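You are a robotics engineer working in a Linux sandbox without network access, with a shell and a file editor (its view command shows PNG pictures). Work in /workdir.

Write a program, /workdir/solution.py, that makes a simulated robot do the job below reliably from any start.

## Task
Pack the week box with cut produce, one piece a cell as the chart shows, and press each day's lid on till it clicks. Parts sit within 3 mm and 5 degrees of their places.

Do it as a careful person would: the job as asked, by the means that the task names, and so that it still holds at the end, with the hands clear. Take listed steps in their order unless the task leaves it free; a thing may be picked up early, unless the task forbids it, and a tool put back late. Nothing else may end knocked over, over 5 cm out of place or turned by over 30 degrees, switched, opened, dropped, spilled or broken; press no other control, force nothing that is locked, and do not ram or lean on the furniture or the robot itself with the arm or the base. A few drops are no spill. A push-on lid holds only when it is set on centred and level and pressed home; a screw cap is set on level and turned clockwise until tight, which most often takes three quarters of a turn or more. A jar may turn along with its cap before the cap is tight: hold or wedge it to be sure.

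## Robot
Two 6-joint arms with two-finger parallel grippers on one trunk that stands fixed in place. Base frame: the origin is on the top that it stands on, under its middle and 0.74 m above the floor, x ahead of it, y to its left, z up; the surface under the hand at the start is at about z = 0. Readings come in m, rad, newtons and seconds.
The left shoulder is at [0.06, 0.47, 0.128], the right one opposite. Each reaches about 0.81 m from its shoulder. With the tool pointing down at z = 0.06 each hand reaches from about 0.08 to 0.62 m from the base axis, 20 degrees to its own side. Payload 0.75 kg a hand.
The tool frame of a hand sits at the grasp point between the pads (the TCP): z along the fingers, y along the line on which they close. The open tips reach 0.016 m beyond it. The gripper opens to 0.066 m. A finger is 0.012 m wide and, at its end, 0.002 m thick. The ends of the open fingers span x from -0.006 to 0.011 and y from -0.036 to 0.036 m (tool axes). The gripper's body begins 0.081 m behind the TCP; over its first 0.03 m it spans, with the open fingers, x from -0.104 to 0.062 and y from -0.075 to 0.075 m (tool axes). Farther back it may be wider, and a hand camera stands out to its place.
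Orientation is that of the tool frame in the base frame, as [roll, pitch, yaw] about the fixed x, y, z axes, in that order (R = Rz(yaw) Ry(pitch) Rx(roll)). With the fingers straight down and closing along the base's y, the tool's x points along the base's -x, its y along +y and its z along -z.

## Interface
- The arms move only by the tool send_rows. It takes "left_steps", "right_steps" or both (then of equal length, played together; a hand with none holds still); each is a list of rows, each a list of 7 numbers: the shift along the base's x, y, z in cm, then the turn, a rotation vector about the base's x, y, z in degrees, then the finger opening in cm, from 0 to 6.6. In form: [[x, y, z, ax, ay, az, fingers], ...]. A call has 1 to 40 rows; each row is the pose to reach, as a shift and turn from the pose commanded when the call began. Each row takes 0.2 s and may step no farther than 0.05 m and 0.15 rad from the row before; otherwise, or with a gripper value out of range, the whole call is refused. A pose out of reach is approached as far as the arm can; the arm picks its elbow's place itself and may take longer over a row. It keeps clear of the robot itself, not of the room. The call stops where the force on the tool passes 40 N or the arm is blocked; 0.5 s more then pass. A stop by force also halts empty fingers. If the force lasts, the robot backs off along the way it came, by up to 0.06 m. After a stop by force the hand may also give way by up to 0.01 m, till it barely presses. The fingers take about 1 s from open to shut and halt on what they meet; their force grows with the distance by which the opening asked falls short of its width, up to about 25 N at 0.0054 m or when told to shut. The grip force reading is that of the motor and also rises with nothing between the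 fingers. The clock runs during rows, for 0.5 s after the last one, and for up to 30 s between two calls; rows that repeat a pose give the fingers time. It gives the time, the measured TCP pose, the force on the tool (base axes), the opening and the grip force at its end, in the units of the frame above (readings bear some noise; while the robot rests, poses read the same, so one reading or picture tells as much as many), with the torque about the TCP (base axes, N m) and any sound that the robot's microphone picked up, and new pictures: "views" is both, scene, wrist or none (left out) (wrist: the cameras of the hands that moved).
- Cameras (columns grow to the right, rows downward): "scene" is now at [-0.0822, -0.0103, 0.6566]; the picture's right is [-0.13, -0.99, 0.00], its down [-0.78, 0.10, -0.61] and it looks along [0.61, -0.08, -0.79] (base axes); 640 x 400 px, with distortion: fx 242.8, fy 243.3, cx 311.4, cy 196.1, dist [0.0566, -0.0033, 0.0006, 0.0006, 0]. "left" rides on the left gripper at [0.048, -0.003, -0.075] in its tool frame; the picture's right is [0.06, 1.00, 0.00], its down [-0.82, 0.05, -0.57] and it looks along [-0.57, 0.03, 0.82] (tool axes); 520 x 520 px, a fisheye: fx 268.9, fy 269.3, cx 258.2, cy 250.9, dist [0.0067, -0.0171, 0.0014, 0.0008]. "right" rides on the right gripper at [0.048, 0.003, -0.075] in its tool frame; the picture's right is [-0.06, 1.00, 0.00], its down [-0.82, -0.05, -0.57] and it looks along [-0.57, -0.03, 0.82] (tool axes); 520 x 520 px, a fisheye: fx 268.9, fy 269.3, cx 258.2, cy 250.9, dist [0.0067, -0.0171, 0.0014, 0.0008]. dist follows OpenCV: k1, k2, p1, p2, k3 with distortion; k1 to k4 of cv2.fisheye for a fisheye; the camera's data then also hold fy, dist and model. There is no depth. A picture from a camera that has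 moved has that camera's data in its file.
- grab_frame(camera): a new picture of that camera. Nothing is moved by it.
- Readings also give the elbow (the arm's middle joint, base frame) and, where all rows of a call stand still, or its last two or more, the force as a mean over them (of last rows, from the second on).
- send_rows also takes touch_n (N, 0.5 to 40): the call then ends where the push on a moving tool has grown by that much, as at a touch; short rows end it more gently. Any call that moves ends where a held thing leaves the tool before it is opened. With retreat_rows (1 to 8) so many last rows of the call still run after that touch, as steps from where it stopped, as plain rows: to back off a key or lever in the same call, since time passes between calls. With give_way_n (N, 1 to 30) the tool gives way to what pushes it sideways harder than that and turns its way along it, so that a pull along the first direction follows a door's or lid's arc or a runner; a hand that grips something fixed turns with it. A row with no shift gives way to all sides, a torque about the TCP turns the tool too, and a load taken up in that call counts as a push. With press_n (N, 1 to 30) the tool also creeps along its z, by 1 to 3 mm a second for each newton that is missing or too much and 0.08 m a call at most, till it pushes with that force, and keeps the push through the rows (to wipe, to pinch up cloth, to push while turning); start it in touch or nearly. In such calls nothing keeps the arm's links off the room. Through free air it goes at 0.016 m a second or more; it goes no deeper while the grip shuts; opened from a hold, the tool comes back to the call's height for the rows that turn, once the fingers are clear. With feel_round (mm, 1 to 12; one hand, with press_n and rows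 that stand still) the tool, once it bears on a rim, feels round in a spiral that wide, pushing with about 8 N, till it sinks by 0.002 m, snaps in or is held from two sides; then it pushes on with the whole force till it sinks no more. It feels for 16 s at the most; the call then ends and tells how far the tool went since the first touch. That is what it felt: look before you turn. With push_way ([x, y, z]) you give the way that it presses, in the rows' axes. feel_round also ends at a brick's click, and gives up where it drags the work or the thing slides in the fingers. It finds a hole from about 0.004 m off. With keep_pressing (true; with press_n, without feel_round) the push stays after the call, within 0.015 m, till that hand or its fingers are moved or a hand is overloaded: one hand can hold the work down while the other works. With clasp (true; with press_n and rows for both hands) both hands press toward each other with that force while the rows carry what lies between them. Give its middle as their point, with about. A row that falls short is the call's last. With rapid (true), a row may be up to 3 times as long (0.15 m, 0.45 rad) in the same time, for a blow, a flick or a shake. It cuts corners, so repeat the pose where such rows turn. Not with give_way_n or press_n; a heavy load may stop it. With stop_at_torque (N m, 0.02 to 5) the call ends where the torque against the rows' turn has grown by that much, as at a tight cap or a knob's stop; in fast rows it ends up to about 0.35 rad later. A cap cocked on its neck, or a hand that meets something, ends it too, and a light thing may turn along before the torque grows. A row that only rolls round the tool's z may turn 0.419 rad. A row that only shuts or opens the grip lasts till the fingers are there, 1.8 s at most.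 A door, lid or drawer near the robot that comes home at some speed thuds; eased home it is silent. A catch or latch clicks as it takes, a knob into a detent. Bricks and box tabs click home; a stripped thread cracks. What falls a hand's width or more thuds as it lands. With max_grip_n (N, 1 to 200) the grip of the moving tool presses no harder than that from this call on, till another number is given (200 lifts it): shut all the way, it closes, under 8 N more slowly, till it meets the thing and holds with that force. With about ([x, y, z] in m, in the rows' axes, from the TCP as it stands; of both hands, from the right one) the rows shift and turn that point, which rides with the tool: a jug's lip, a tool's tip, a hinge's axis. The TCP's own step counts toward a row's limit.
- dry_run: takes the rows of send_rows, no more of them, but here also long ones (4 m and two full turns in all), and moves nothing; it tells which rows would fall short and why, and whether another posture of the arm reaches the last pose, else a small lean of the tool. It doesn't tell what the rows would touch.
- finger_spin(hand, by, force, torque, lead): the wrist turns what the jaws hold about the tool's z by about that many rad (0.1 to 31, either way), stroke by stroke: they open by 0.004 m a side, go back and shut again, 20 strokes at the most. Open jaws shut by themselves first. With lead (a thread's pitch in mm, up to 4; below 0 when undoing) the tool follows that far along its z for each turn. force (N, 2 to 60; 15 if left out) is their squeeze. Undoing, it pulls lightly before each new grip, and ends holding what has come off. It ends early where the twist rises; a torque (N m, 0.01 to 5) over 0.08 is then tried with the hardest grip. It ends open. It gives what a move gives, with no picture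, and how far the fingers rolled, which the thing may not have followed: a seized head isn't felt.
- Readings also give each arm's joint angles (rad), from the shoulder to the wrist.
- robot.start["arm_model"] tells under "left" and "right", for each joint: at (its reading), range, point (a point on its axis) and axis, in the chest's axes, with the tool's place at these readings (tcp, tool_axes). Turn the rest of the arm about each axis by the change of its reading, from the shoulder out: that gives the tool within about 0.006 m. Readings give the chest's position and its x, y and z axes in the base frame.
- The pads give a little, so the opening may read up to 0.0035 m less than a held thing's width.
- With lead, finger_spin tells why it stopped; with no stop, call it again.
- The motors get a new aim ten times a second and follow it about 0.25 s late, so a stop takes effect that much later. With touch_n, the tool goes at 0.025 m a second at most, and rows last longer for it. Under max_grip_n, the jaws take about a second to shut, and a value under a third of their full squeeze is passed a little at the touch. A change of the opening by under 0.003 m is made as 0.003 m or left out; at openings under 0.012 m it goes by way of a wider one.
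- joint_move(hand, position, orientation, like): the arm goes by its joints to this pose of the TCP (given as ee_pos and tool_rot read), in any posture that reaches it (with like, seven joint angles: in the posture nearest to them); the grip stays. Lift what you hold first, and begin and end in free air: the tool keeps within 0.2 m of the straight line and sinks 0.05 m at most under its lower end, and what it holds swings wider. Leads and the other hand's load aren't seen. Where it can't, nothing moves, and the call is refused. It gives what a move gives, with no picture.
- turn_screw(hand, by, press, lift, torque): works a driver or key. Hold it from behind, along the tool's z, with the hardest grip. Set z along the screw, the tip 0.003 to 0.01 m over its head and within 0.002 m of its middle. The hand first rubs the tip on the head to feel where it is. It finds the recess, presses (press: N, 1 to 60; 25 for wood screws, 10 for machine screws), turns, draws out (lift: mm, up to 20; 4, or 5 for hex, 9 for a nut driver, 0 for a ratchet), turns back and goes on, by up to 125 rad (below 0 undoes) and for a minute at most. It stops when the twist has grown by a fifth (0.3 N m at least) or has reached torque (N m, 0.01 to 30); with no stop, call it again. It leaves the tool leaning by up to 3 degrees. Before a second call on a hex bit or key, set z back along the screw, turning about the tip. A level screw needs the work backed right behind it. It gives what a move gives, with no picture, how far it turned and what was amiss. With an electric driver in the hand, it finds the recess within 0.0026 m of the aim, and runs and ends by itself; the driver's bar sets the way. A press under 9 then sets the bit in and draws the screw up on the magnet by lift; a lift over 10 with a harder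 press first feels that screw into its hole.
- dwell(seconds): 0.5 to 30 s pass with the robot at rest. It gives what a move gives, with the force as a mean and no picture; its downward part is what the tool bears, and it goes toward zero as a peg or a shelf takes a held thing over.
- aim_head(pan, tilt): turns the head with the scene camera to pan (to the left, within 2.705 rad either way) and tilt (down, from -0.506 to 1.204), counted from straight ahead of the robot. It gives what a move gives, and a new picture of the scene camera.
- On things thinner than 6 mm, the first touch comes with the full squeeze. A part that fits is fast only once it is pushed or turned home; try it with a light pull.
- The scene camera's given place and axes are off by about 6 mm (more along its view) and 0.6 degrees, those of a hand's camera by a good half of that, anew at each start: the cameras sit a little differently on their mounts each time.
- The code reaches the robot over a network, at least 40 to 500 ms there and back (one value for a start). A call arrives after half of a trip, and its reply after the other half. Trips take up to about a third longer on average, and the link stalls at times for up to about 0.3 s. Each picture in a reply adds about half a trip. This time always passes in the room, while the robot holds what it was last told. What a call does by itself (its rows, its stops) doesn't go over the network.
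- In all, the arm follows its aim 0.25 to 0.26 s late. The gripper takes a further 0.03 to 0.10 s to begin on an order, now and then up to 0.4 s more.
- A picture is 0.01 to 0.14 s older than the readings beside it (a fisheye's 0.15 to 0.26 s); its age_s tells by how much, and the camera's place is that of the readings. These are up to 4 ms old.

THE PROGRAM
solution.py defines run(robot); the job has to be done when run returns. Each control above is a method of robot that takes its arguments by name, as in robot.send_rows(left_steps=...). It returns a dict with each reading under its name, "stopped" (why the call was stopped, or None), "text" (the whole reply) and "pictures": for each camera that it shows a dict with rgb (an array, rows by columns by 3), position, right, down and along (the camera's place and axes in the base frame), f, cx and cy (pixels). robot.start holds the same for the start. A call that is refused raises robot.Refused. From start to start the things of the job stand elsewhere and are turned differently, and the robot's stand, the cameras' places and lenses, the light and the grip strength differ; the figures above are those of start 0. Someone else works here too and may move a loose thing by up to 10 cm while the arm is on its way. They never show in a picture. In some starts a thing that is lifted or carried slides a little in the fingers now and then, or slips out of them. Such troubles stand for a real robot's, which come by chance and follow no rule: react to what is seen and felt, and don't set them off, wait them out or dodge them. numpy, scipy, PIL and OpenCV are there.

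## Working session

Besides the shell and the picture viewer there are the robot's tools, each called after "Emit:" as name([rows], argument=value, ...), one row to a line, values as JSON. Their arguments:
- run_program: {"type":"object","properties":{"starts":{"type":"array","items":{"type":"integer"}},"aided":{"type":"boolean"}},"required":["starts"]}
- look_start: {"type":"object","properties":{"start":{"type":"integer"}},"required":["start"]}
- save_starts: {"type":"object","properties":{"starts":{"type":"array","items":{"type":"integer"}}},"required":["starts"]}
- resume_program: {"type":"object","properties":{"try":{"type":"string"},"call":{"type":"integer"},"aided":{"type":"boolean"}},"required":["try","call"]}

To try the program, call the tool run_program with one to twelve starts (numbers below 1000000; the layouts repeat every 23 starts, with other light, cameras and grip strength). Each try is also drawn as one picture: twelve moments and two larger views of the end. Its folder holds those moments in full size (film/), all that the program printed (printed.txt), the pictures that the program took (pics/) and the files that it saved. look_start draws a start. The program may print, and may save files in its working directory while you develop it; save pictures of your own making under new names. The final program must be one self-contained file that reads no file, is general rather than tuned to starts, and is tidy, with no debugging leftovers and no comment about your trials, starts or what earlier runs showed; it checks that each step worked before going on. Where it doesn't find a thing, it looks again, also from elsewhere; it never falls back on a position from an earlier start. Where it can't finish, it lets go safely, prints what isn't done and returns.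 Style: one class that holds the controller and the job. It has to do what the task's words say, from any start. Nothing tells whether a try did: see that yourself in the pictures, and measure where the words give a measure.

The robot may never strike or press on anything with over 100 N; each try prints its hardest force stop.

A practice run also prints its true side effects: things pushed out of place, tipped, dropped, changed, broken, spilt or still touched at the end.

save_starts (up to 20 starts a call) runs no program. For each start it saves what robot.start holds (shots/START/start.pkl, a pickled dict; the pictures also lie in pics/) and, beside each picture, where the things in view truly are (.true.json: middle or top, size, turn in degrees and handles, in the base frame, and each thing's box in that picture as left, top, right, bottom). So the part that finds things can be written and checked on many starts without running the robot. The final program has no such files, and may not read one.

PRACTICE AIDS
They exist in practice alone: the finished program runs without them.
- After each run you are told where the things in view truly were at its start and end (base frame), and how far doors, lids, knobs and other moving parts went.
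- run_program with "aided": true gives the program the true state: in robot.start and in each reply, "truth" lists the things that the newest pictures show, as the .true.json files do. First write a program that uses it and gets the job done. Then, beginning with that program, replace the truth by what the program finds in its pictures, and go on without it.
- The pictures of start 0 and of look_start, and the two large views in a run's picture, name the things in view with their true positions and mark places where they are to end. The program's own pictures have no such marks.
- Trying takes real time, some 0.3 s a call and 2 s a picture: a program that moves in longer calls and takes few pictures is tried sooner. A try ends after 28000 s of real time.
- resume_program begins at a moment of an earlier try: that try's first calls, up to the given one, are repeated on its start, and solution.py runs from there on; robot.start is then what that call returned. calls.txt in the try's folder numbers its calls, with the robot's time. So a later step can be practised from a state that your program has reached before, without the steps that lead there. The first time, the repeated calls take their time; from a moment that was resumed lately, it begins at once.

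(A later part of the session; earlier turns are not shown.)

Emit:
run_program(starts=[1000,1001,1002,1003,1004,1005,1006,1007,1008,1009])

```text
start 1000: the program ran to its end; ended at 1253 s after 567 calls; force stops 0; side effects: none; picture: runs/036_start1000/film.png
truly, at the start (base frame, m): week box middle [0.297, -0.157, 0.03], turned -88.0 degrees; kale floret middle [0.408, 0.259, 0.023], turned -82.0 degrees; cucumber round middle [0.343, 0.257, 0.024], turned -66.0 degrees; apple wedge middle [0.151, 0.248, 0.018], turned -65.0 degrees; carrot stub middle [0.28, 0.252, 0.019], turned -87.0 degrees; apple wedge middle [0.155, 0.175, 0.018], turned -105.0 degrees; pineapple cube middle [0.217, 0.248, 0.025], turned -87.0 degrees; pineapple cube middle [0.22, 0.177, 0.025], turned -63.0 degrees; kale floret middle [0.411, 0.188, 0.023], turned -88.0 degrees; cucumber round middle [0.348, 0.185, 0.024], turned -101.0 degrees; apple wedge middle [0.16, 0.103, 0.018], turned -106.0 degrees; carrot stub middle [0.282, 0.181, 0.019], turned -108.0 degrees; kale floret middle [0.414, 0.114, 0.023], turned -105.0 degrees; cucumber round middle [0.349, 0.112, 0.024], turned -67.0 degrees; pineapple cube middle [0.221, 0.108, 0.025], turned -102.0 degrees; carrot stub middle [0.286, 0.111, 0.019], turned -67.0 degrees
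truly, at the end (base frame, m): week box middle [0.298, -0.155, 0.03], turned -88.0 degrees; kale floret middle [0.251, -0.223, 0.023], turned -138.0 degrees; cucumber round middle [0.373, -0.282, 0.024], turned -137.0 degrees; carrot stub middle [0.259, -0.288, 0.019], turned -178.0 degrees; pineapple cube middle [0.37, -0.154, 0.025], turned 88.0 degrees; cucumber round middle [0.245, -0.152, 0.024], turned -178.0 degrees; kale floret middle [0.368, -0.022, 0.023], turned -49.0 degrees; pineapple cube middle [0.246, -0.092, 0.025], turned -179.0 degrees; carrot stub middle [0.365, -0.085, 0.019], turned -87.0 degrees; monday lid middle [0.303, -0.023, 0.069], turned -88.0 degrees; tuesday lid middle [0.306, -0.089, 0.069], turned 92.0 degrees; wednesday lid middle [0.309, -0.155, 0.069], turned -88.0 degrees; thursday lid middle [0.312, -0.221, 0.069], turned -88.0 degrees; friday lid middle [0.314, -0.287, 0.069], turned -88.0 degrees; wheat tier middle [0.304, 0.421, 0.021], turned -70.0 degrees; siphon cap middle [0.43, 0.375, 0.013], turned 90.0 degrees
The box is packed and all its lids are on.

start 1001: the program ran to its end; ended at 1277 s after 576 calls; force stops 0; side effects: none; picture: runs/036_start1001/film.png
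truly, at the start (base frame, m): week box middle [0.313, -0.145, 0.03], turned -96.0 degrees; kale floret middle [0.449, 0.242, 0.023], turned -86.0 degrees; cucumber round middle [0.384, 0.243, 0.024], turned -69.0 degrees; apple wedge middle [0.192, 0.246, 0.018], turned -68.0 degrees; carrot stub middle [0.321, 0.242, 0.019], turned -90.0 degrees; apple wedge middle [0.191, 0.172, 0.018], turned -109.0 degrees; pineapple cube middle [0.258, 0.242, 0.025], turned -90.0 degrees; pineapple cube middle [0.256, 0.171, 0.025], turned -67.0 degrees; kale floret middle [0.449, 0.171, 0.023], turned -92.0 degrees; cucumber round middle [0.385, 0.171, 0.024], turned -104.0 degrees; apple wedge middle [0.193, 0.101, 0.018], turned -109.0 degrees; carrot stub middle [0.319, 0.171, 0.019], turned -112.0 degrees; kale floret middle [0.447, 0.097, 0.023], turned -108.0 degrees; cucumber round middle [0.382, 0.099, 0.024], turned -71.0 degrees; pineapple cube middle [0.253, 0.102, 0.025], turned -106.0 degrees; carrot stub middle [0.319, 0.101, 0.019], turned -71.0 degrees
truly, at the end (base frame, m): week box middle [0.313, -0.146, 0.03], turned -96.0 degrees; kale floret middle [0.246, -0.198, 0.021], turned -140.0 degrees; cucumber round middle [0.37, -0.285, 0.024], turned -152.0 degrees; carrot stub middle [0.249, -0.27, 0.019], turned -96.0 degrees; pineapple cube middle [0.386, -0.153, 0.025], turned 171.0 degrees; cucumber round middle [0.265, -0.14, 0.024], turned -174.0 degrees; kale floret middle [0.399, -0.022, 0.023], turned -48.0 degrees; pineapple cube middle [0.27, -0.076, 0.025], turned 175.0 degrees; carrot stub middle [0.394, -0.089, 0.019], turned -97.0 degrees; monday lid middle [0.339, -0.016, 0.069], turned 84.0 degrees; tuesday lid middle [0.331, -0.081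, 0.069], turned 84.0 degrees; wednesday lid middle [0.324, -0.147, 0.069], turned 84.0 degrees; thursday lid middle [0.317, -0.212, 0.069], turned -96.0 degrees; friday lid middle [0.31, -0.278, 0.069], turned -96.0 degrees; wheat tier middle [0.304, 0.421, 0.021], turned -70.0 degrees; siphon cap middle [0.43, 0.375, 0.013], turned 90.0 degrees
Setback: the grip on the kale is 0 mm wide.
The box is packed and all its lids are on.

start 1002: the program ran to its end; ended at 1256 s after 558 calls; force stops 0; side effects: none; picture: runs/036_start1002/film.png
truly, at the start (base frame, m): week box middle [0.305, -0.156, 0.03], turned -86.0 degrees; kale floret middle [0.467, 0.232, 0.023], turned -87.0 degrees; cucumber round middle [0.402, 0.235, 0.024], turned -71.0 degrees; apple wedge middle [0.21, 0.242, 0.018], turned -70.0 degrees; carrot stub middle [0.339, 0.235, 0.019], turned -91.0 degrees; apple wedge middle [0.208, 0.168, 0.018], turned -110.0 degrees; pineapple cube middle [0.276, 0.237, 0.025], turned -91.0 degrees; pineapple cube middle [0.273, 0.165, 0.025], turned -68.0 degrees; kale floret middle [0.465, 0.161, 0.023], turned -93.0 degrees; cucumber round middle [0.401, 0.163, 0.024], turned -105.0 degrees; apple wedge middle [0.208, 0.097, 0.018], turned -111.0 degrees; carrot stub middle [0.336, 0.165, 0.019], turned -113.0 degrees; kale floret middle [0.462, 0.088, 0.023], turned -110.0 degrees; cucumber round middle [0.397, 0.091, 0.024], turned -72.0 degrees; pineapple cube middle [0.269, 0.097, 0.025], turned -107.0 degrees; carrot stub middle [0.334, 0.094, 0.019], turned -72.0 degrees
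truly, at the end (base frame, m): week box middle [0.306, -0.155, 0.03], turned -86.0 degrees; cucumber round middle [0.388, -0.28, 0.024], turned -180.0 degrees; carrot stub middle [0.268, -0.287, 0.019], turned -176.0 degrees; pineapple cube middle [0.375, -0.15, 0.025], turned 90.0 degrees; cucumber round middle [0.256, -0.158, 0.024], turned 160.0 degrees; kale floret middle [0.371, -0.02, 0.023], turned -49.0 degrees; pineapple cube middle [0.252, -0.095, 0.025], turned -174.0 degrees; carrot stub middle [0.372, -0.085, 0.019], turned -86.0 degrees; monday lid middle [0.309, -0.022, 0.069], turned 94.0 degrees; tuesday lid middle [0.313, -0.088, 0.069], turned 94.0 degrees; wednesday lid middle [0.317, -0.154, 0.069], turned -86.0 degrees; thursday lid middle [0.322, -0.22, 0.069], turned -86.0 degrees; friday lid middle [0.326, -0.286, 0.069], turned -86.0 degrees; wheat tier middle [0.304, 0.421, 0.021], turned -70.0 degrees; siphon cap middle [0.43, 0.375, 0.013], turned 90.0 degrees; shallow foil pan middle [0.338, 0.164, 0.011], turned -92.0 degrees
Setback: stopped in row 8 (left hand): the held thing left the tool.
The box is packed and all its lids are on.

start 1003: the program ran to its end; ended at 2738 s after 1006 calls; force stops 0; side effects: none; picture: runs/036_start1003/film.png
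truly, at the start (base frame, m): week box middle [0.292, -0.148, 0.03], turned -81.0 degrees; kale floret middle [0.484, 0.261, 0.023], turned -82.0 degrees; cucumber round middle [0.419, 0.258, 0.024], turned -66.0 degrees; apple wedge middle [0.227, 0.248, 0.018], turned -65.0 degrees; carrot stub middle [0.356, 0.252, 0.019], turned -87.0 degrees; apple wedge middle [0.231, 0.175, 0.018], turned -105.0 degrees; pineapple cube middle [0.293, 0.248, 0.025], turned -87.0 degrees; pineapple cube middle [0.296, 0.177, 0.025], turned -63.0 degrees; kale floret middle [0.488, 0.189, 0.023], turned -88.0 degrees; cucumber round middle [0.424, 0.186, 0.024], turned -100.0 degrees; apple wedge middle [0.237, 0.103, 0.018], turned -106.0 degrees; carrot stub middle [0.359, 0.182, 0.019], turned -108.0 degrees; kale floret middle [0.491, 0.116, 0.023], turned -105.0 degrees; cucumber round middle [0.426, 0.113, 0.024], turned -67.0 degrees; pineapple cube middle [0.298, 0.109, 0.025], turned -102.0 degrees; carrot stub middle [0.363, 0.112, 0.019], turned -67.0 degrees
truly, at the end (base frame, m): week box middle [0.292, -0.147, 0.03], turned -81.0 degrees; kale floret middle [0.255, -0.22, 0.023], turned -131.0 degrees; cucumber round middle [0.385, -0.263, 0.024], turned -113.0 degrees; carrot stub middle [0.218, -0.039, 0.031], turned -169.0 degrees; pineapple cube middle [0.324, -0.276, 0.025], turned 95.0 degrees; pineapple cube middle [0.367, -0.138, 0.025], turned 95.0 degrees; cucumber round middle [0.242, -0.151, 0.024], turned -163.0 degrees; apple wedge middle [0.225, -0.014, 0.018], turned -27.0 degrees; kale floret middle [0.343, -0.009, 0.023], turned -87.0 degrees; cucumber round middle [0.283, -0.02, 0.024], turned -52.0 degrees; pineapple cube middle [0.234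, -0.087, 0.025], turned -176.0 degrees; carrot stub middle [0.351, -0.072, 0.019], turned -80.0 degrees; monday lid middle [0.282, -0.015, 0.07], turned -81.0 degrees; tuesday lid middle [0.293, -0.08, 0.069], turned 99.0 degrees; wednesday lid middle [0.303, -0.146, 0.069], turned -81.0 degrees; thursday lid middle [0.313, -0.211, 0.069], turned -81.0 degrees
Setback: the kale isn't where it was.
Setback: stopped in row 7 (right hand): the held thing left the tool.
Setback: stopped in row 23 (right hand): the held thing left the tool.
Setback: the grip on the carrot is 0 mm wide.
Setback: the grip on the carrot is 0 mm wide.
Setback: the grip on the carrot is 0 mm wide.
Setback: the grip on the carrot is 0 mm wide.
Setback: the grip on the carrot is 0 mm wide.
Setback: the grip on the carrot is 0 mm wide.
Setback: the grip on the carrot is 0 mm wide.
Setback: the grip on the carrot is 0 mm wide.
Setback: the grip on the carrot is 0 mm wide.
Setback: the grip on the carrot is 0 mm wide.
Setback: the grip on the carrot is 0 mm wide.
Setback: the grip on the carrot is 0 mm wide.
Setback: the grip on the carrot is 0 mm wide.
Setback: the grip on the carrot is 0 mm wide.
Setback: the grip on the carrot is 0 mm wide.
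Giving up: 12 setbacks in a row.
Not done: Friday's front cell, Friday's lid.

start 1004: the program ran to its end; ended at 1176 s after 531 calls; force stops 0; side effects: none; picture: runs/036_start1004/film.png
truly, at the start (base frame, m): week box middle [0.265, -0.147, 0.03], turned -85.0 degrees; kale floret middle [0.502, 0.256, 0.023], turned -88.0 degrees; cucumber round middle [0.437, 0.26, 0.024], turned -71.0 degrees; apple wedge middle [0.245, 0.269, 0.018], turned -70.0 degrees; carrot stub middle [0.374, 0.26, 0.019], turned -92.0 degrees; apple wedge middle [0.242, 0.195, 0.018], turned -111.0 degrees; pineapple cube middle [0.311, 0.263, 0.025], turned -92.0 degrees; pineapple cube middle [0.307, 0.192, 0.025], turned -69.0 degrees; kale floret middle [0.499, 0.185, 0.023], turned -94.0 degrees; cucumber round middle [0.435, 0.187, 0.024], turned -106.0 degrees; apple wedge middle [0.241, 0.124, 0.018], turned -111.0 degrees; carrot stub middle [0.37, 0.19, 0.019], turned -114.0 degrees; kale floret middle [0.495, 0.111, 0.023], turned -110.0 degrees; cucumber round middle [0.43, 0.115, 0.024], turned -73.0 degrees; pineapple cube middle [0.302, 0.123, 0.025], turned -108.0 degrees; carrot stub middle [0.368, 0.12, 0.019], turned -72.0 degrees
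truly, at the end (base frame, m): week box middle [0.265, -0.146, 0.03], turned -85.0 degrees; kale floret middle [0.224, -0.214, 0.023], turned -136.0 degrees; cucumber round middle [0.347, -0.272, 0.024], turned 171.0 degrees; apple wedge middle [0.341, -0.202, 0.018], turned -137.0 degrees; carrot stub middle [0.225, -0.281, 0.019], turned -175.0 degrees; pineapple cube middle [0.337, -0.141, 0.025], turned 93.0 degrees; cucumber round middle [0.214, -0.151, 0.024], turned 159.0 degrees; kale floret middle [0.325, -0.017, 0.023], turned -57.0 degrees; pineapple cube middle [0.21, -0.084, 0.025], turned -173.0 degrees; carrot stub middle [0.331, -0.078, 0.019], turned -86.0 degrees; monday lid middle [0.264, -0.014, 0.069], turned -85.0 degrees; tuesday lid middle [0.27, -0.08, 0.069], turned -85.0 degrees; wednesday lid middle [0.275, -0.146, 0.069], turned -85.0 degrees; thursday lid middle [0.281, -0.211, 0.069], turned -85.0 degrees; friday lid middle [0.287, -0.277, 0.069], turned -85.0 degrees; wheat tier middle [0.304, 0.421, 0.021], turned -70.0 degrees
Setback: Monday's lid isn't where it was.
The box is packed and all its lids are on.

start 1005: the program ran to its end; ended at 1212 s after 556 calls; force stops 0; side effects: none; picture: runs/036_start1005/film.png
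truly, at the start (base frame, m): week box middle [0.306, -0.156, 0.03], turned -94.0 degrees; kale floret middle [0.457, 0.236, 0.023], turned -86.0 degrees; cucumber round middle [0.392, 0.238, 0.024], turned -70.0 degrees; apple wedge middle [0.2, 0.241, 0.018], turned -69.0 degrees; carrot stub middle [0.329, 0.237, 0.019], turned -90.0 degrees; apple wedge middle [0.199, 0.168, 0.018], turned -109.0 degrees; pineapple cube middle [0.266, 0.237, 0.025], turned -90.0 degrees; pineapple cube middle [0.264, 0.166, 0.025], turned -67.0 degrees; kale floret middle [0.456, 0.165, 0.023], turned -92.0 degrees; cucumber round middle [0.392, 0.166, 0.024], turned -104.0 degrees; apple wedge middle [0.2, 0.097, 0.018], turned -110.0 degrees; carrot stub middle [0.327, 0.167, 0.019], turned -112.0 degrees; kale floret middle [0.454, 0.091, 0.023], turned -109.0 degrees; cucumber round middle [0.39, 0.094, 0.024], turned -71.0 degrees; pineapple cube middle [0.261, 0.098, 0.025], turned -106.0 degrees; carrot stub middle [0.327, 0.096, 0.019], turned -71.0 degrees
truly, at the end (base frame, m): week box middle [0.307, -0.155, 0.03], turned -94.0 degrees; kale floret middle [0.251, -0.22, 0.023], turned -153.0 degrees; cucumber round middle [0.37, -0.294, 0.024], turned -163.0 degrees; carrot stub middle [0.247, -0.282, 0.019], turned -95.0 degrees; pineapple cube middle [0.38, -0.162, 0.025], turned 176.0 degrees; cucumber round middle [0.256, -0.15, 0.024], turned 152.0 degrees; apple wedge middle [0.272, -0.014, 0.018], turned -62.0 degrees; kale floret middle [0.389, -0.03, 0.023], turned -46.0 degrees; pineapple cube middle [0.26, -0.089, 0.025], turned 177.0 degrees; carrot stub middle [0.382, -0.095, 0.019], turned -94.0 degrees; monday lid middle [0.327, -0.025, 0.069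], turned 86.0 degrees; tuesday lid middle [0.322, -0.09, 0.069], turned -94.0 degrees; wednesday lid middle [0.318, -0.156, 0.069], turned -94.0 degrees; thursday lid middle [0.313, -0.222, 0.069], turned -94.0 degrees; friday lid middle [0.308, -0.288, 0.069], turned -94.0 degrees; wheat tier middle [0.304, 0.421, 0.021], turned -70.0 degrees
The box is packed and all its lids are on.

start 1006: the program ran to its end; ended at 1449 s after 618 calls; force stops 0; side effects: none; picture: runs/036_start1006/film.png
truly, at the start (base frame, m): week box middle [0.342, -0.153, 0.03], turned -88.0 degrees; kale floret middle [0.486, 0.228, 0.023], turned -86.0 degrees; cucumber round middle [0.421, 0.229, 0.024], turned -69.0 degrees; apple wedge middle [0.229, 0.231, 0.018], turned -68.0 degrees; carrot stub middle [0.358, 0.228, 0.019], turned -90.0 degrees; apple wedge middle [0.229, 0.158, 0.018], turned -109.0 degrees; pineapple cube middle [0.295, 0.228, 0.025], turned -90.0 degrees; pineapple cube middle [0.294, 0.157, 0.025], turned -67.0 degrees; kale floret middle [0.486, 0.157, 0.023], turned -91.0 degrees; cucumber round middle [0.422, 0.157, 0.024], turned -104.0 degrees; apple wedge middle [0.23, 0.086, 0.018], turned -109.0 degrees; carrot stub middle [0.357, 0.157, 0.019], turned -111.0 degrees; kale floret middle [0.485, 0.083, 0.023], turned -108.0 degrees; cucumber round middle [0.42, 0.085, 0.024], turned -71.0 degrees; pineapple cube middle [0.291, 0.088, 0.025], turned -106.0 degrees; carrot stub middle [0.357, 0.087, 0.019], turned -70.0 degrees
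truly, at the end (base frame, m): week box middle [0.343, -0.151, 0.03], turned -88.0 degrees; kale floret middle [0.297, -0.218, 0.023], turned -139.0 degrees; cucumber round middle [0.417, -0.28, 0.024], turned -146.0 degrees; carrot stub middle [0.297, -0.285, 0.019], turned -176.0 degrees; pineapple cube middle [0.413, -0.151, 0.025], turned 89.0 degrees; cucumber round middle [0.293, -0.153, 0.024], turned 157.0 degrees; kale floret middle [0.414, -0.017, 0.023], turned -46.0 degrees; pineapple cube middle [0.292, -0.089, 0.025], turned -179.0 degrees; carrot stub middle [0.414, -0.081, 0.019], turned -88.0 degrees; monday lid middle [0.35, -0.019, 0.069], turned -88.0 degrees; tuesday lid middle [0.352, -0.085, 0.069], turned 92.0 degrees; wednesday lid middle [0.354, -0.151, 0.069], turned -88.0 degrees; thursday lid middle [0.356, -0.217, 0.069], turned -88.0 degrees; friday lid middle [0.358, -0.283, 0.069], turned -88.0 degrees; wheat tier middle [0.304, 0.421, 0.021], turned -70.0 degrees; siphon cap middle [0.43, 0.375, 0.013], turned 90.0 degrees
Setback: the kale isn't under the fingers.
Setback: stopped in row 6 (right hand): the held thing left the tool.
The box is packed and all its lids are on.

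start 1007: the program ran to its end; ended at 1506 s after 633 calls; force stops 0; side effects: none; picture: runs/036_start1007/film.png
truly, at the start (base frame, m): week box middle [0.34, -0.142, 0.03], turned -90.0 degrees; kale floret middle [0.464, 0.255, 0.023], turned -81.0 degrees; cucumber round middle [0.399, 0.251, 0.024], turned -65.0 degrees; apple wedge middle [0.207, 0.239, 0.018], turned -64.0 degrees; carrot stub middle [0.336, 0.245, 0.019], turned -86.0 degrees; apple wedge middle [0.212, 0.165, 0.018], turned -104.0 degrees; pineapple cube middle [0.273, 0.24, 0.025], turned -86.0 degrees; pineapple cube middle [0.277, 0.169, 0.025], turned -62.0 degrees; kale floret middle [0.469, 0.184, 0.023], turned -87.0 degrees; cucumber round middle [0.405, 0.179, 0.024], turned -100.0 degrees; apple wedge middle [0.219, 0.094, 0.018], turned -105.0 degrees; carrot stub middle [0.34, 0.174, 0.019], turned -107.0 degrees; kale floret middle [0.473, 0.11, 0.023], turned -104.0 degrees; cucumber round middle [0.408, 0.107, 0.024], turned -66.0 degrees; pineapple cube middle [0.28, 0.1, 0.025], turned -101.0 degrees; carrot stub middle [0.345, 0.104, 0.019], turned -66.0 degrees
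truly, at the end (base frame, m): week box middle [0.339, -0.142, 0.03], turned -90.0 degrees; kale floret middle [0.29, -0.207, 0.023], turned -148.0 degrees; cucumber round middle [0.412, -0.27, 0.024], turned -145.0 degrees; carrot stub middle [0.291, -0.274, 0.019], turned 179.0 degrees; pineapple cube middle [0.409, -0.143, 0.025], turned 83.0 degrees; cucumber round middle [0.289, -0.14, 0.024], turned 158.0 degrees; apple wedge middle [0.293, -0.003, 0.018], turned -52.0 degrees; kale floret middle [0.419, -0.009, 0.023], turned -53.0 degrees; pineapple cube middle [0.29, -0.076, 0.025], turned -179.0 degrees; carrot stub middle [0.41, -0.073, 0.019], turned -91.0 degrees; monday lid middle [0.351, -0.01, 0.069], turned -90.0 degrees; tuesday lid middle [0.35, -0.076, 0.069], turned -90.0 degrees; wednesday lid middle [0.35, -0.142, 0.069], turned -90.0 degrees; thursday lid middle [0.35, -0.208, 0.069], turned -90.0 degrees; friday lid middle [0.35, -0.274, 0.069], turned -90.0 degrees; wheat tier middle [0.304, 0.421, 0.021], turned -70.0 degrees
Setback: the kale isn't where it was.
The box is packed and all its lids are on.

start 1008: the program ran to its end; ended at 1264 s after 510 calls; force stops 0; side effects: none; picture: runs/036_start1008/film.png
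truly, at the start (base frame, m): week box middle [0.26, -0.145, 0.03], turned -95.0 degrees; kale floret middle [0.459, 0.245, 0.023], turned -86.0 degrees; cucumber round middle [0.393, 0.246, 0.024], turned -70.0 degrees; apple wedge middle [0.201, 0.249, 0.018], turned -69.0 degrees; carrot stub middle [0.33, 0.245, 0.019], turned -90.0 degrees; apple wedge middle [0.2, 0.176, 0.018], turned -109.0 degrees; pineapple cube middle [0.267, 0.245, 0.025], turned -90.0 degrees; pineapple cube middle [0.265, 0.174, 0.025], turned -67.0 degrees; kale floret middle [0.458, 0.173, 0.023], turned -92.0 degrees; cucumber round middle [0.394, 0.174, 0.024], turned -104.0 degrees; apple wedge middle [0.202, 0.104, 0.018], turned -110.0 degrees; carrot stub middle [0.328, 0.174, 0.019], turned -112.0 degrees; kale floret middle [0.456, 0.099, 0.023], turned -109.0 degrees; cucumber round middle [0.391, 0.101, 0.024], turned -71.0 degrees; pineapple cube middle [0.262, 0.105, 0.025], turned -106.0 degrees; carrot stub middle [0.328, 0.104, 0.019], turned -71.0 degrees
truly, at the end (base frame, m): week box middle [0.26, -0.144, 0.03], turned -95.0 degrees; kale floret middle [0.194, -0.196, 0.021], turned -137.0 degrees; cucumber round middle [0.323, -0.281, 0.024], turned -169.0 degrees; apple wedge middle [0.331, -0.217, 0.018], turned -139.0 degrees; carrot stub middle [0.198, -0.271, 0.019], turned -95.0 degrees; pineapple cube middle [0.333, -0.15, 0.025], turned 174.0 degrees; cucumber round middle [0.211, -0.141, 0.024], turned -107.0 degrees; kale floret middle [0.344, -0.018, 0.023], turned -55.0 degrees; pineapple cube middle [0.218, -0.074, 0.025], turned 174.0 degrees; carrot stub middle [0.337, -0.085, 0.019], turned -96.0 degrees; monday lid middle [0.282, -0.013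, 0.069], turned -95.0 degrees; tuesday lid middle [0.277, -0.079, 0.069], turned 85.0 degrees; wednesday lid middle [0.271, -0.145, 0.069], turned -95.0 degrees; thursday lid middle [0.266, -0.21, 0.069], turned -95.0 degrees; friday lid middle [0.26, -0.276, 0.069], turned -95.0 degrees; wheat tier middle [0.304, 0.421, 0.021], turned -70.0 degrees
The box is packed and all its lids are on.

start 1009: the program ran to its end; ended at 1340 s after 589 calls; force stops 0; side effects: none; picture: runs/036_start1009/film.png
truly, at the start (base frame, m): week box middle [0.32, -0.158, 0.03], turned -96.0 degrees; kale floret middle [0.411, 0.256, 0.023], turned -83.0 degrees; cucumber round middle [0.345, 0.254, 0.024], turned -67.0 degrees; apple wedge middle [0.153, 0.248, 0.018], turned -66.0 degrees; carrot stub middle [0.282, 0.25, 0.019], turned -88.0 degrees; apple wedge middle [0.156, 0.175, 0.018], turned -106.0 degrees; pineapple cube middle [0.219, 0.247, 0.025], turned -88.0 degrees; pineapple cube middle [0.221, 0.176, 0.025], turned -64.0 degrees; kale floret middle [0.413, 0.185, 0.023], turned -89.0 degrees; cucumber round middle [0.349, 0.182, 0.024], turned -101.0 degrees; apple wedge middle [0.161, 0.104, 0.018], turned -107.0 degrees; carrot stub middle [0.284, 0.18, 0.019], turned -109.0 degrees; kale floret middle [0.415, 0.111, 0.023], turned -106.0 degrees; cucumber round middle [0.35, 0.11, 0.024], turned -68.0 degrees; pineapple cube middle [0.221, 0.108, 0.025], turned -103.0 degrees; carrot stub middle [0.287, 0.109, 0.019], turned -68.0 degrees
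truly, at the end (base frame, m): week box middle [0.32, -0.158, 0.03], turned -96.0 degrees; kale floret middle [0.263, -0.217, 0.023], turned -148.0 degrees; cucumber round middle [0.377, -0.297, 0.024], turned -142.0 degrees; carrot stub middle [0.258, -0.281, 0.019], turned -97.0 degrees; pineapple cube middle [0.395, -0.164, 0.025], turned 170.0 degrees; cucumber round middle [0.268, -0.148, 0.024], turned 146.0 degrees; apple wedge middle [0.289, -0.015, 0.018], turned -61.0 degrees; pineapple cube middle [0.279, -0.085, 0.025], turned 171.0 degrees; carrot stub middle [0.399, -0.097, 0.019], turned -97.0 degrees; monday lid middle [0.345, -0.027, 0.069], turned -96.0 degrees; tuesday lid middle [0.338, -0.093, 0.069], turned 84.0 degrees; wednesday lid middle [0.331, -0.159, 0.069], turned -96.0 degrees; thursday lid middle [0.324, -0.224, 0.069], turned -96.0 degrees; friday lid middle [0.317, -0.29, 0.069], turned -96.0 degrees; wheat tier middle [0.304, 0.421, 0.021], turned -70.0 degrees; siphon cap middle [0.43, 0.375, 0.013], turned 90.0 degrees
The box is packed and all its lids are on.
```

```bash
cd /workdir && ls runs/036_start1003 && ls runs/036_start1003/pics | wc -l && cat runs/036_start1003/printed.txt && head -5 runs/036_start1003/calls.txt && grep -n -i "left the tool" runs/036_start1003/calls.txt | head
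```

```text
calls.txt
film
film.png
pics
printed.txt
solution.py
600
Setback: the kale isn't where it was.
Setback: stopped in row 7 (right hand): the held thing left the tool.
Setback: stopped in row 23 (right hand): the held thing left the tool.
Setback: the grip on the carrot is 0 mm wide.
Setback: the grip on the carrot is 0 mm wide.
Setback: the grip on the carrot is 0 mm wide.
Setback: the grip on the carrot is 0 mm wide.
Setback: the grip on the carrot is 0 mm wide.
Setback: the grip on the carrot is 0 mm wide.
Setback: the grip on the carrot is 0 mm wide.
Setback: the grip on the carrot is 0 mm wide.
Setback: the grip on the carrot is 0 mm wide.
Setback: the grip on the carrot is 0 mm wide.
Setback: the grip on the carrot is 0 mm wide.
Setback: the grip on the carrot is 0 mm wide.
Setback: the grip on the carrot is 0 mm wide.
Setback: the grip on the carrot is 0 mm wide.
Setback: the grip on the carrot is 0 mm wide.
Giving up: 12 setbacks in a row.
Not done: Friday's front cell, Friday's lid.
1 0.9 s joint_move
2 1.9 s joint_move
3 5.0 s send_rows
4 7.6 s send_rows
5 7.9 s grab_frame
```

View /workdir/runs/036_start1003/film.png

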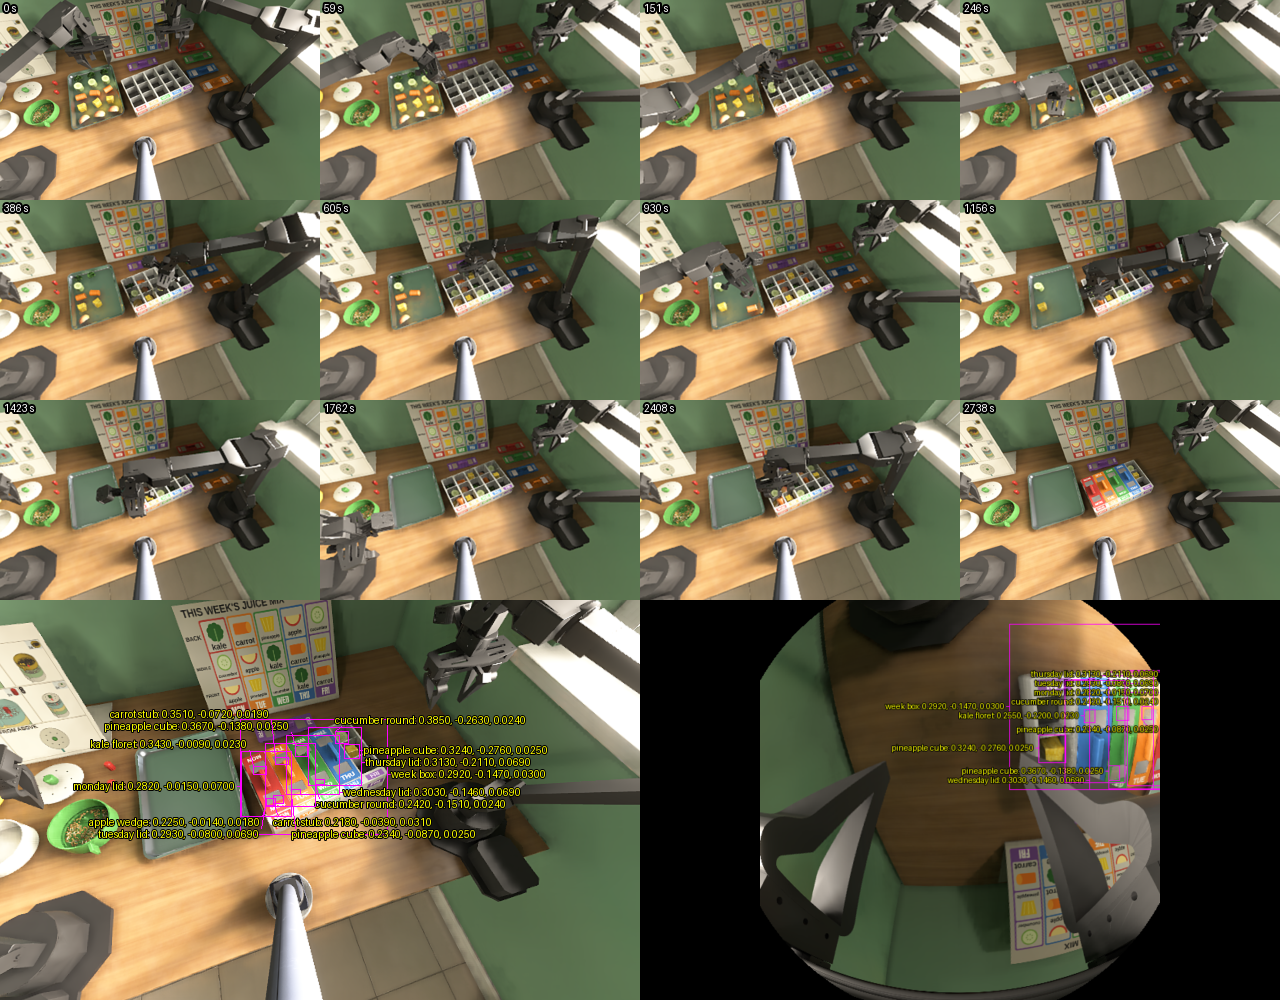

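```bash
cd /workdir && cat src/g_pack.py src/z_run.py
```

```text
    # ------------------------------------------------------------ packing

    def pick(self, grasp):
        """Takes a piece and lifts it to the height at which it is carried."""
        hand, goal, piece = grasp.hand, grasp.goal, grasp.piece
        floor = piece.frame[2, 3]
        above = drawn_back(goal, floor + piece.shape.size[2] + 0.008)
        self.travel(hand, above, height=floor + LOOK_HEIGHT - 0.005, opening=grasp.opening)
        self.settle(hand, above)
        self.forget(piece)
        self.failed.append(goal)
        if self.presence(hand, piece) < 0.33 * piece.score:
            raise Setback(f"the {piece.kind} isn't under the fingers")
        at_bottom = goal[2, 3] < floor + 0.001
        for again in range(2):
            self.lower(hand, goal, beyond=at_bottom * (0.004 + 0.002 * again))
            if at_bottom:
                self.move(hand, at_height(goal, self.where(hand)[2, 3] + 0.0005), free=False)
            if self.where(hand)[2, 3] > goal[2, 3] + 0.008:
                raise Setback(f"the fingers didn't get down round the {piece.kind}")
            self.set_fingers(hand, 0, rows=8, max_grip_n=PRODUCE_GRIP)
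            width = self.width(hand)
            if 0.015 < width < grasp.opening - 0.002 and (grasp.width is None or abs(width - grasp.width) < 0.006):
                break
            self.set_fingers(hand, grasp.opening)
            if width < 0.005:
                self.dismiss(piece)
            if again or not at_bottom or width < 0.015:
                raise Setback(f"the grip on the {piece.kind} is {1000 * width:.0f} mm wide")
        grasp.held, grasp.hang = width, self.where(hand)[2, 3] - floor
        self.arms[hand].load = apply(inverse(self.where(hand)) @ piece.frame, piece.shape.points * 1.15)
        self.rise(hand, max(CARRY_HEIGHT, floor + 0.03) + grasp.hang)
        self.check_load(grasp)
        self.failed.pop()

    def presence(self, hand, piece):
        return refine_piece([self.hand_view(hand)], piece).score

    def holds(self, grasp):
        return self.arms[grasp.hand].load is not None and self.width(grasp.hand) > grasp.held - 0.008

    def check_load(self, grasp):
        if not self.holds(grasp):
            raise Setback(f"the {grasp.piece.kind} has left the fingers")

    def put_in_cell(self, cell, grasp, inner):
        """Carries the piece along its row, over the cells that are full, and lets it down into its own."""
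        hand, height = grasp.hand, CARRY_HEIGHT + grasp.hang
        way = [at_height(self.cell_frame(cell) @ inner, height)]
        if apply(inverse(self.box), self.where(hand)[:3, 3])[1] > BOX_OUTLINE[3] and cell[0] > 0:
            way.insert(0, self.within_reach(hand, at_height(self.cell_frame((0, cell[1])) @ inner, height)))
        self.travel(hand, *way, height=height)
        for _ in range(4):
            self.check_load(grasp)
            seen = self.check_box(hand).shows_box
            goal = self.cell_frame(cell) @ inner
            if seen and distance(goal, self.where(hand)) < 0.008:
                break
            higher = self.within_reach(hand, shifted(self.where(hand), z=0.03))
            self.move(hand, at_height(goal, height) if seen else higher)
        else:
            raise Setback("the box isn't seen under the hand")
        self.settle(hand, at_height(goal, height - 0.01))
        if self.lower(hand, goal) > 0.008:
            raise Setback(f"the {grasp.piece.kind} doesn't go into its cell")
        self.check_load(grasp)
        self.let_go(hand, self.width(hand) + 0.006)
        self.move(hand, at_height(goal, TRAVEL_HEIGHT), step=0.015)
        self.check_cell(hand, cell)

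    def check_cell(self, hand, cell):
        """Counts a cell as packed once its piece is seen in it."""
        self.set_fingers(hand, FULL_OPENING, rows=4)
        if not self.shows_packed(self.check_box(hand), cell):
            middle = self.cell_frame(cell)[:3, 3]
            heading = self.bearing(hand, middle)[0]
            self.overlook(hand, middle + 0.03 * np.array([np.cos(heading), np.sin(heading), 0]), heading, 0.11)
            if not self.shows_packed(self.check_box(hand), cell):
                raise Setback(f"the {self.chart[cell]} isn't seen in its cell")
        self.packed.add(cell)

    def put_down(self, grasp, spot):
        hand, piece, goal = grasp.hand, grasp.piece, at_height(spot, self.floor_at(spot[:3, 3]) + grasp.hang)
        self.travel(hand, at_height(goal, CARRY_HEIGHT + grasp.hang), height=CARRY_HEIGHT + grasp.hang)
        self.check_load(grasp)
        self.move(hand, shifted(goal, z=0.055))
        if self.lower(hand, goal, beyond=0.001) > 0.012:
            self.pieces = []        # what is known of the tray is wrong
            raise Setback(f"something lies where the {piece.kind} was to be set down")
        self.check_load(grasp)
        self.let_go(hand, grasp.opening)
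        piece.frame = at_height(spot @ inverse(grasp.goal) @ piece.frame, self.floor_at(spot[:3, 3]))
        piece.is_examined = False
        self.pieces.append(piece)
        self.rise(hand)

    def next_plan(self, cell):
        """The plan for a cell. Pieces near the right arm go first, which clears the spots that both arms reach."""
        best = None
        for piece in sorted((each for each in self.pieces if each.kind == self.chart[cell]),
                            key=lambda each: self.bearing("right", each.frame[:3, 3])[1]):
            plan = self.plan(cell, piece)
            if plan and (best is None or plan.cost < best.cost - 4):
                best = plan
            if best and best.cost < RELAY_COST + 4:
                break
        return best

    def advance(self, cell, plan):
        """Brings a piece one step nearer its cell."""
        hand, kind = plan.grasp.hand, plan.grasp.piece.kind
        seen = self.look_at_piece(plan.grasp)
        if seen is None or seen.kind != kind:
            raise Setback(f"the {kind} isn't where it was")
        plan = self.plan(cell, seen, [hand])
        if plan is None:
            raise Setback(f"the {hand} hand can't take the {kind} as it lies")
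        self.pick(plan.grasp)
        try:
            if plan.spot is None:
                self.put_in_cell(cell, plan.grasp, plan.inner)
            else:
                self.put_down(plan.grasp, plan.spot)
        except Setback:
            self.lost_at = self.where(hand)[:3, 3]
            if self.holds(plan.grasp):
                self.rise(hand, CARRY_HEIGHT + plan.grasp.hang)
                self.put_down(plan.grasp, plan.grasp.goal)
            raise

    def pack_next(self):
        """Works on the first empty cell for which there is a plan."""
        if len(self.missing()) > self.sought_in_vain or not self.pieces:
            self.search_pieces(thorough=not self.pieces)
        self.sought_in_vain = len(self.missing())
        for cell in self.chart:
            plan = cell not in self.packed and self.next_plan(cell)
            if plan:
                return self.advance(cell, plan)
        if self.pieces:
            kind = self.pieces[0].kind
            self.dismiss(self.pieces[0])
            raise Setback(f"neither hand can take the {kind} as it lies")


def run(robot):
    WeekBoxJob(robot).run()
```

```bash
cd /workdir && ls runs/036_start1003/pics | sed -n '1,600p' | grep png | awk 'NR%1==0' | tr '\n' ' ' | cut -c1-6000; echo; grep -n -v -E "send_rows$|grab_frame$|joint_move$" runs/036_start1003/calls.txt | head -20
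```

```text
000_left.png 000_right.png 000_scene.png 006_scene.png 009_right.png 011_right.png 014_right.png 016_right.png 019_right.png 021_right.png 024_right.png 026_right.png 029_right.png 033_left.png 035_left.png 038_left.png 041_left.png 043_left.png 046_left.png 049_left.png 052_left.png 054_left.png 064_left.png 071_left.png 074_left.png 076_left.png 083_left.png 090_left.png 093_left.png 095_left.png 1004_right.png 1006_right.png 1008_right.png 1010_right.png 1016_right.png 1018_right.png 101_left.png 1029_right.png 1031_right.png 1033_right.png 1035_right.png 1040_right.png 1043_right.png 1052_right.png 1054_right.png 1056_right.png 1058_right.png 1064_right.png 1066_right.png 1076_right.png 108_left.png 111_left.png 114_left.png 120_left.png 127_left.png 130_left.png 133_left.png 141_left.png 148_left.png 150_left.png 152_left.png 158_left.png 169_left.png 172_left.png 175_left.png 188_right.png 192_right.png 198_right.png 204_right.png 208_left.png 210_left.png 212_left.png 214_left.png 216_left.png 219_left.png 221_left.png 223_left.png 225_left.png 228_left.png 240_right.png 243_right.png 248_right.png 255_right.png 258_left.png 260_left.png 273_right.png 278_right.png 284_right.png 291_right.png 294_left.png 297_left.png 309_right.png 312_right.png 318_right.png 326_right.png 329_left.png 331_left.png 343_right.png 345_right.png 351_right.png 357_right.png 360_left.png 363_left.png 377_right.png 380_right.png 387_right.png 394_right.png 397_left.png 399_left.png 411_right.png 413_right.png 423_left.png 425_left.png 427_left.png 429_left.png 432_right.png 434_right.png 444_right.png 446_right.png 448_right.png 451_left.png 454_right.png 456_right.png 458_right.png 461_right.png 463_right.png 469_right.png 471_right.png 473_right.png 475_right.png 477_right.png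 480_right.png 486_right.png 488_right.png 490_right.png 492_right.png 494_right.png 496_right.png 503_right.png 506_left.png 509_right.png 511_right.png 514_left.png 516_left.png 528_right.png 532_right.png 538_right.png 544_right.png 548_left.png 552_left.png 563_right.png 567_right.png 573_right.png 580_right.png 583_left.png 586_right.png 588_right.png 590_right.png 593_left.png 595_left.png 597_left.png 601_right.png 604_left.png 606_left.png 608_left.png 610_left.png 613_right.png 616_left.png 619_right.png 621_right.png 623_right.png 625_right.png 627_right.png 630_right.png 632_right.png 634_right.png 636_right.png 638_right.png 640_right.png 646_right.png 648_right.png 650_right.png 652_right.png 655_right.png 657_right.png 663_right.png 665_right.png 667_right.png 669_right.png 671_right.png 673_right.png 679_right.png 683_left.png 686_right.png 688_right.png 690_right.png 693_left.png 695_left.png 697_left.png 700_right.png 702_right.png 705_left.png 708_right.png 711_left.png 714_left.png 717_right.png 720_left.png 723_right.png 725_right.png 727_right.png 729_right.png 731_right.png 733_right.png 739_right.png 741_right.png 744_right.png 746_right.png 748_right.png 750_right.png 756_right.png 758_right.png 760_right.png 762_right.png 764_right.png 767_right.png 774_right.png 777_left.png 780_right.png 782_right.png 784_right.png 787_left.png 789_left.png 791_left.png 794_right.png 796_right.png 799_left.png 802_right.png 805_left.png 807_left.png 811_right.png 814_left.png 817_right.png 819_right.png 821_right.png 823_right.png 825_right.png 828_right.png 834_right.png 836_right.png 838_right.png 840_right.png 842_right.png 847_right.png 853_right.png 855_right.png 857_right.png 859_right.png 861_right.png 863_right.png 869_right.png 872_left.png 875_right.png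 877_right.png 879_right.png 882_left.png 884_left.png 886_left.png 890_right.png 892_right.png 895_left.png 898_right.png 901_left.png 903_left.png 906_right.png 909_left.png 912_right.png 914_right.png 916_right.png 918_right.png 920_right.png 922_right.png 928_right.png 931_right.png 933_right.png 935_right.png 937_right.png 942_right.png 948_right.png 950_right.png 952_right.png 954_right.png 956_right.png 958_right.png 964_right.png 966_right.png 968_right.png 975_right.png 977_right.png 989_right.png 991_right.png 
```

```bash
cd /workdir && cat src/e_look.py
```

```text
    # ------------------------------------------------------------ looking

    def head_views(self):
        """Pictures of the head's camera, from one direction after another."""
        yield make_view(self.call(self.robot.grab_frame, camera="scene")["pictures"]["scene"])
        for pan, tilt in ((-0.2, 0.75), (-0.6, 0.9), (0.3, 0.9)):
            self.reading = self.call(self.robot.aim_head, pan=pan, tilt=tilt)
            yield make_view(self.reading["pictures"]["scene"])

    def find_things(self):
        """Finds the box, the tray, the chart and the lids roughly. Gives the view that shows the chart."""
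        for hand in HANDS:
            self.park(hand)
        found = {}
        for view in self.head_views():
            for day in set(range(len(DAYS))) - self.lids.keys():
                score, lid = scan_for_lid(view, day, flat(0.4, -0.25, 0), (0.3, 0.4), rad(np.arange(0, 180, 6)))
                if score > 0.15:
                    self.note_lid(day, lid)
            if "box" not in found:
                score, box = scan_for_box(view, flat(0.33, -0.05, 0), (0.2, 0.35), rad(np.arange(-30, 31, 3)))
                if score > 0.45:
                    self.state[24:], found["box"] = (*box[:2, 3], yaw_of(box)), view
            if "tray" not in found:
                score, self.tray = scan_for_tray(view, flat(0.33, 0.05, 0), (0.2, 0.35), self.box)
                if score > 0.55 and "box" in found:
                    found["tray"] = view
            if "chart" not in found:
                score, self.card = scan_for_chart(view, flat(0.56, -0.1, 0), (0.15, 0.25), rad(np.arange(-20, 21, 5)))
                if score > 0.5:
                    found["chart"] = view
            if len(found) == 3:
                return found["chart"]
        raise GiveUp("not found: " + ", ".join({"box", "tray", "chart"} - found.keys()))

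    def chart_views(self):
        """Pictures of the chart: the right hand's from several places, then the head's."""
        for back, aside in ((0.25, -0.02), (0.24, 0.07), (0.22, -0.1), (0.18, 0.1), (0.18, -0.03)):
            goal = self.card_foot @ hand_pose((-back, aside, 0.2), 0, rad(10))
            self.travel("right", self.within_reach("right", goal))
            yield self.check_box("right")
        self.park("right")
        yield from self.head_views()

    def read_chart(self, head_view):
        """Reads the chart in one picture after another, until no cell is in doubt."""
        evidence = read_icons(head_view, self.card)
        for count, view in enumerate(self.chart_views()):
            score, card = scan_for_chart(view, self.card_foot, (0.04, 0.04), rad(np.arange(-10, 11, 2.5)))
            if score > 0.5:
                self.card = card
                evidence += read_icons(view, card)
            ranked = np.sort(evidence, axis=2)
            if (ranked[..., -1] - ranked[..., -2]).min() > (0.35 if count < 4 else 0.15):
                self.chart = {cell: KINDS[evidence[cell].argmax()] for cell in np.ndindex(evidence.shape[:2])}
                return
        raise GiveUp("the chart can't be read")

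    @property
    def card_foot(self):
        return flat(*self.card[:2, 3], np.arctan2(-self.card[0, 1], self.card[1, 1]))

    def check_tray(self, view, reach=0.12):
        """Follows the tray's rim in this view. If it has moved far, its pieces have to be found anew."""
        tray, share = fit_tray(view, self.tray)
        if share < 0.75 and reach:
            tray, share = fit_tray(view, scan_for_tray(view, self.tray, (reach, reach), self.box)[1])
        if share > 0.75:
            if distance(tray, self.tray) > 0.03:
                self.pieces = []
            self.tray = tray

    def floor_at(self, places):
        """The height at which a piece would rest at these places."""
        on_tray, on_box = (inside(apply(inverse(frame), places), outline)
                           for frame, outline in ((self.tray, TRAY_OUTLINE), (self.box, BOX_OUTLINE)))
        return np.where(on_box, BOX_TOP - 0.02, np.where(on_tray, TRAY_FLOOR, 0.0))

    def places_near(self, centre, reach):
        """A grid of places round this one where a piece could lie."""
        places = plane_points((-reach, reach, -reach, reach), 0.04).reshape(-1, 3)
        places = places[np.linalg.norm(places, axis=1) < reach + 0.01] + centre * [1, 1, 0]
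        places[:, 2] = self.floor_at(places)
        return places[~inside(apply(inverse(self.card_foot), places), (-0.02, 1, -0.22, 0.22))]

    def wanted(self, kind):
        """How many pieces of this kind are still to be packed."""
        return sum(own == kind for cell, own in self.chart.items() if cell not in self.packed)

    def missing(self):
        """The kind of each piece that is wanted and not known."""
        known = [piece.kind for piece in self.pieces]
        return [kind for kind in KINDS for _ in range(self.wanted(kind) - known.count(kind))]

    def remember(self, found):
        """Adds these pieces to those known, keeping the clearest of each kind, as many as are wanted."""
        ranked = distinct(self.pieces + found)
        self.pieces = [piece for kind in KINDS
                       for piece in [each for each in ranked if each.kind == kind][:self.wanted(kind)]]

    def note_piece(self, piece):
        """Puts a piece in the place of those that were thought to lie there."""
        self.pieces = [other for other in self.pieces if overlap(other, piece) < 400] + [piece]

    def forget(self, piece):
        self.pieces = [other for other in self.pieces if other is not piece]
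        self.lost_at = piece.frame[:3, 3]

    def dismiss(self, piece):
        """Forgets a piece that seems to have been a mistake."""
        self.forget(piece)
        self.phantoms.append(piece.frame[:3, 3])

    def overlook(self, hand, centre, heading, height):
        """Brings a hand to where its camera shows the surroundings of a place."""
        self.make_way_for(hand)
        place = centre[0], max(centre[1], self.right_edge + 0.1), height
        self.travel(hand, self.within_reach(hand, hand_pose(place, heading)), opening=FULL_OPENING)

    def survey_tray(self):
        for heading in rad([-90, 0]):
            self.overlook("left", self.tray[:3, 3], heading, 0.24)
            view = self.check_box("left")
            self.check_tray(view)
            places = apply(self.tray, plane_points((-0.14, 0.14, -0.08, 0.08), 0.04, TRAY_FLOOR).reshape(-1, 3))
            found = find_pieces(view, places, [shape for shape in SHAPES if shape.usual])
            self.remember([piece for piece in found if piece.score > 0.45
                           and inside(apply(inverse(self.tray), piece.frame[:3, 3]), TRAY_FLAT, -0.012)])
        self.lost_at = self.tray[:3, 3]

    def search_round(self, bounds):
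        """Places to look from: where a thing was lost, then ever farther off within these bounds of the box's frame."""
        grid = apply(self.box, plane_points(bounds, 0.15).reshape(-1, 3))
        return [self.lost_at] + sorted(grid, key=lambda place: np.linalg.norm(place - self.lost_at))

    def search_pieces(self, thorough):
        """Looks for the missing pieces near where one was lost; if thorough, everywhere until some are found."""
        for turned in rad([0, 50, -50] if thorough else [0]):
            for centre in self.search_round((-0.15, 0.15, -0.15, 0.45))[:None if thorough else 4]:
                hand = self.nearer_hand(centre)
                self.overlook(hand, centre, self.bearing(hand, centre)[0] + turned, 0.16)
                view = self.check_box(hand)
                self.check_tray(view)
                for cell, kind in self.chart.items():
                    if cell not in self.packed and kind in self.missing() and self.shows_packed(view, cell):
                        self.packed.add(cell)
                for piece in find_pieces(view, self.places_near(centre, 0.12), self.likely_shapes()):
                    if self.missing() and self.is_new(view, piece):
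                        self.examine(self.nearer_hand(piece.frame[:3, 3]), piece)
                if not self.missing():
                    return
            if self.pieces:
                return
            self.phantoms = []
        raise GiveUp("not found: " + ", ".join(self.missing()))

    def likely_shapes(self):
        return [shape for shape in SHAPES if shape.usual or shape.kind in self.missing()]

    def is_new(self, view, piece):
        """Whether a match is clear enough, and not that of a known piece. Glare can disguise a piece's kind."""
        is_missing = piece.kind in self.missing()
        if any(overlap(other, piece) > 400 and (other.kind == piece.kind or other.is_examined or not is_missing)
               for other in self.pieces):
            return False
        sight = apply(inverse(self.box), np.linspace(piece.frame[:3, 3] + [0, 0, 0.018], view.frame[:3, 3], 60))
        in_box = inside(sight, BOX_OUTLINE) & (sight[:, 2] < BOX_TOP + 0.02)
        behind_box = in_box.any() and not inside(sight[0], BOX_CELLS)
        return piece.score > max(self.least_score(piece), 0.72 * behind_box, 0.5 * (not is_missing))

    def least_score(self, piece):
        """How clear a match has to be at its place. Packed pieces, lids and other things can pass for loose pieces."""
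        place = piece.frame[:3, 3]
        if any(distance(self.cell_frame(cell), piece.frame) < 0.04
               for cell in self.packed if self.chart[cell] == piece.kind):
            return np.inf
        if any(inside(apply(inverse(lid), place), LID_OUTLINE, 0.012) for lid in self.lids.values()):
            least = 0.72
        elif apply(inverse(self.tray), place)[1] > TRAY_OUTLINE[3]:
            least = 0.62
        else:
            least = 0.4 if self.floor_at(place) == TRAY_FLOOR else 0.48
        return least + 0.08 * sum(np.linalg.norm(place[:2] - other[:2]) < 0.02 for other in self.phantoms)

    def examine(self, hand, piece):
        """Looks at a doubtful piece from three sides and notes what lies there. Gives that, or None."""
        place, views = piece.frame[:3, 3], []
        for heading in self.bearing(hand, place)[0] + rad([-70, 0, 70]):
            self.overlook(hand, place - [0.02 * np.cos(heading), 0.02 * np.sin(heading), 0], heading, place[2] + 0.1)
            views.append(self.check_box(hand))
        self.forget(piece)
        floor, missing = self.floor_at(place), self.missing()
        lifts = (-0.014, -0.007, 0, 0.007, 0.014, 0.021)[0 if floor > TRAY_FLOOR else 2:]       # it may rest on a rim
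        matches = [best_piece(views, [shape], np.r_[place[:2], floor + lift], 0.02)
                   for shape in self.likely_shapes() for lift in lifts]
        seen = max(matches, key=lambda each: (
            each.score * (1 if each.kind in missing else 0.8) * (1 if each.frame[2, 3] == floor else 0.93)))
        if seen.score < self.least_score(seen) - 0.04 or not self.wanted(seen.kind):
            return self.dismiss(piece)
        self.note_piece(seen)
        return seen

    def shows_packed(self, view, cell):
        """Whether this view shows the right kind of piece on the floor of a cell."""
        floor = apply(self.cell_frame(cell), [0, 0, CELL_FLOOR])
        return (view.shows_box and distance(view.frame, pose(position=floor)) < 0.1 and in_view(view, floor)[0]
                and best_piece([view], shapes_of(self.chart[cell]), floor, 0.012).score > 0.4)

    def look_at_piece(self, grasp):
        """Brings the hand above a grasp and looks at its piece. Gives it as it lies now, or None."""
        hand, piece, place = grasp.hand, grasp.piece, grasp.piece.frame[:3, 3]
        self.make_way_for(hand)
        self.travel(hand, drawn_back(grasp.goal, place[2] + LOOK_HEIGHT), opening=FULL_OPENING)
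        view = self.check_box(hand)
        self.check_tray(view, reach=0)
        if piece.is_examined:
            seen = refine_piece([view], piece)
            seen.is_examined, is_clear = True, seen.score > 0.45
        else:
            shapes = [shape for shape in SHAPES if shape.usual or shape.kind == piece.kind]
            seen = best_piece([view], shapes, place, 0.014)
            is_clear = seen.shape is piece.shape and seen.score > 0.5
        if not is_clear:
            return self.examine(hand, piece)
        self.forget(piece)
        self.note_piece(seen)
        return seen
```

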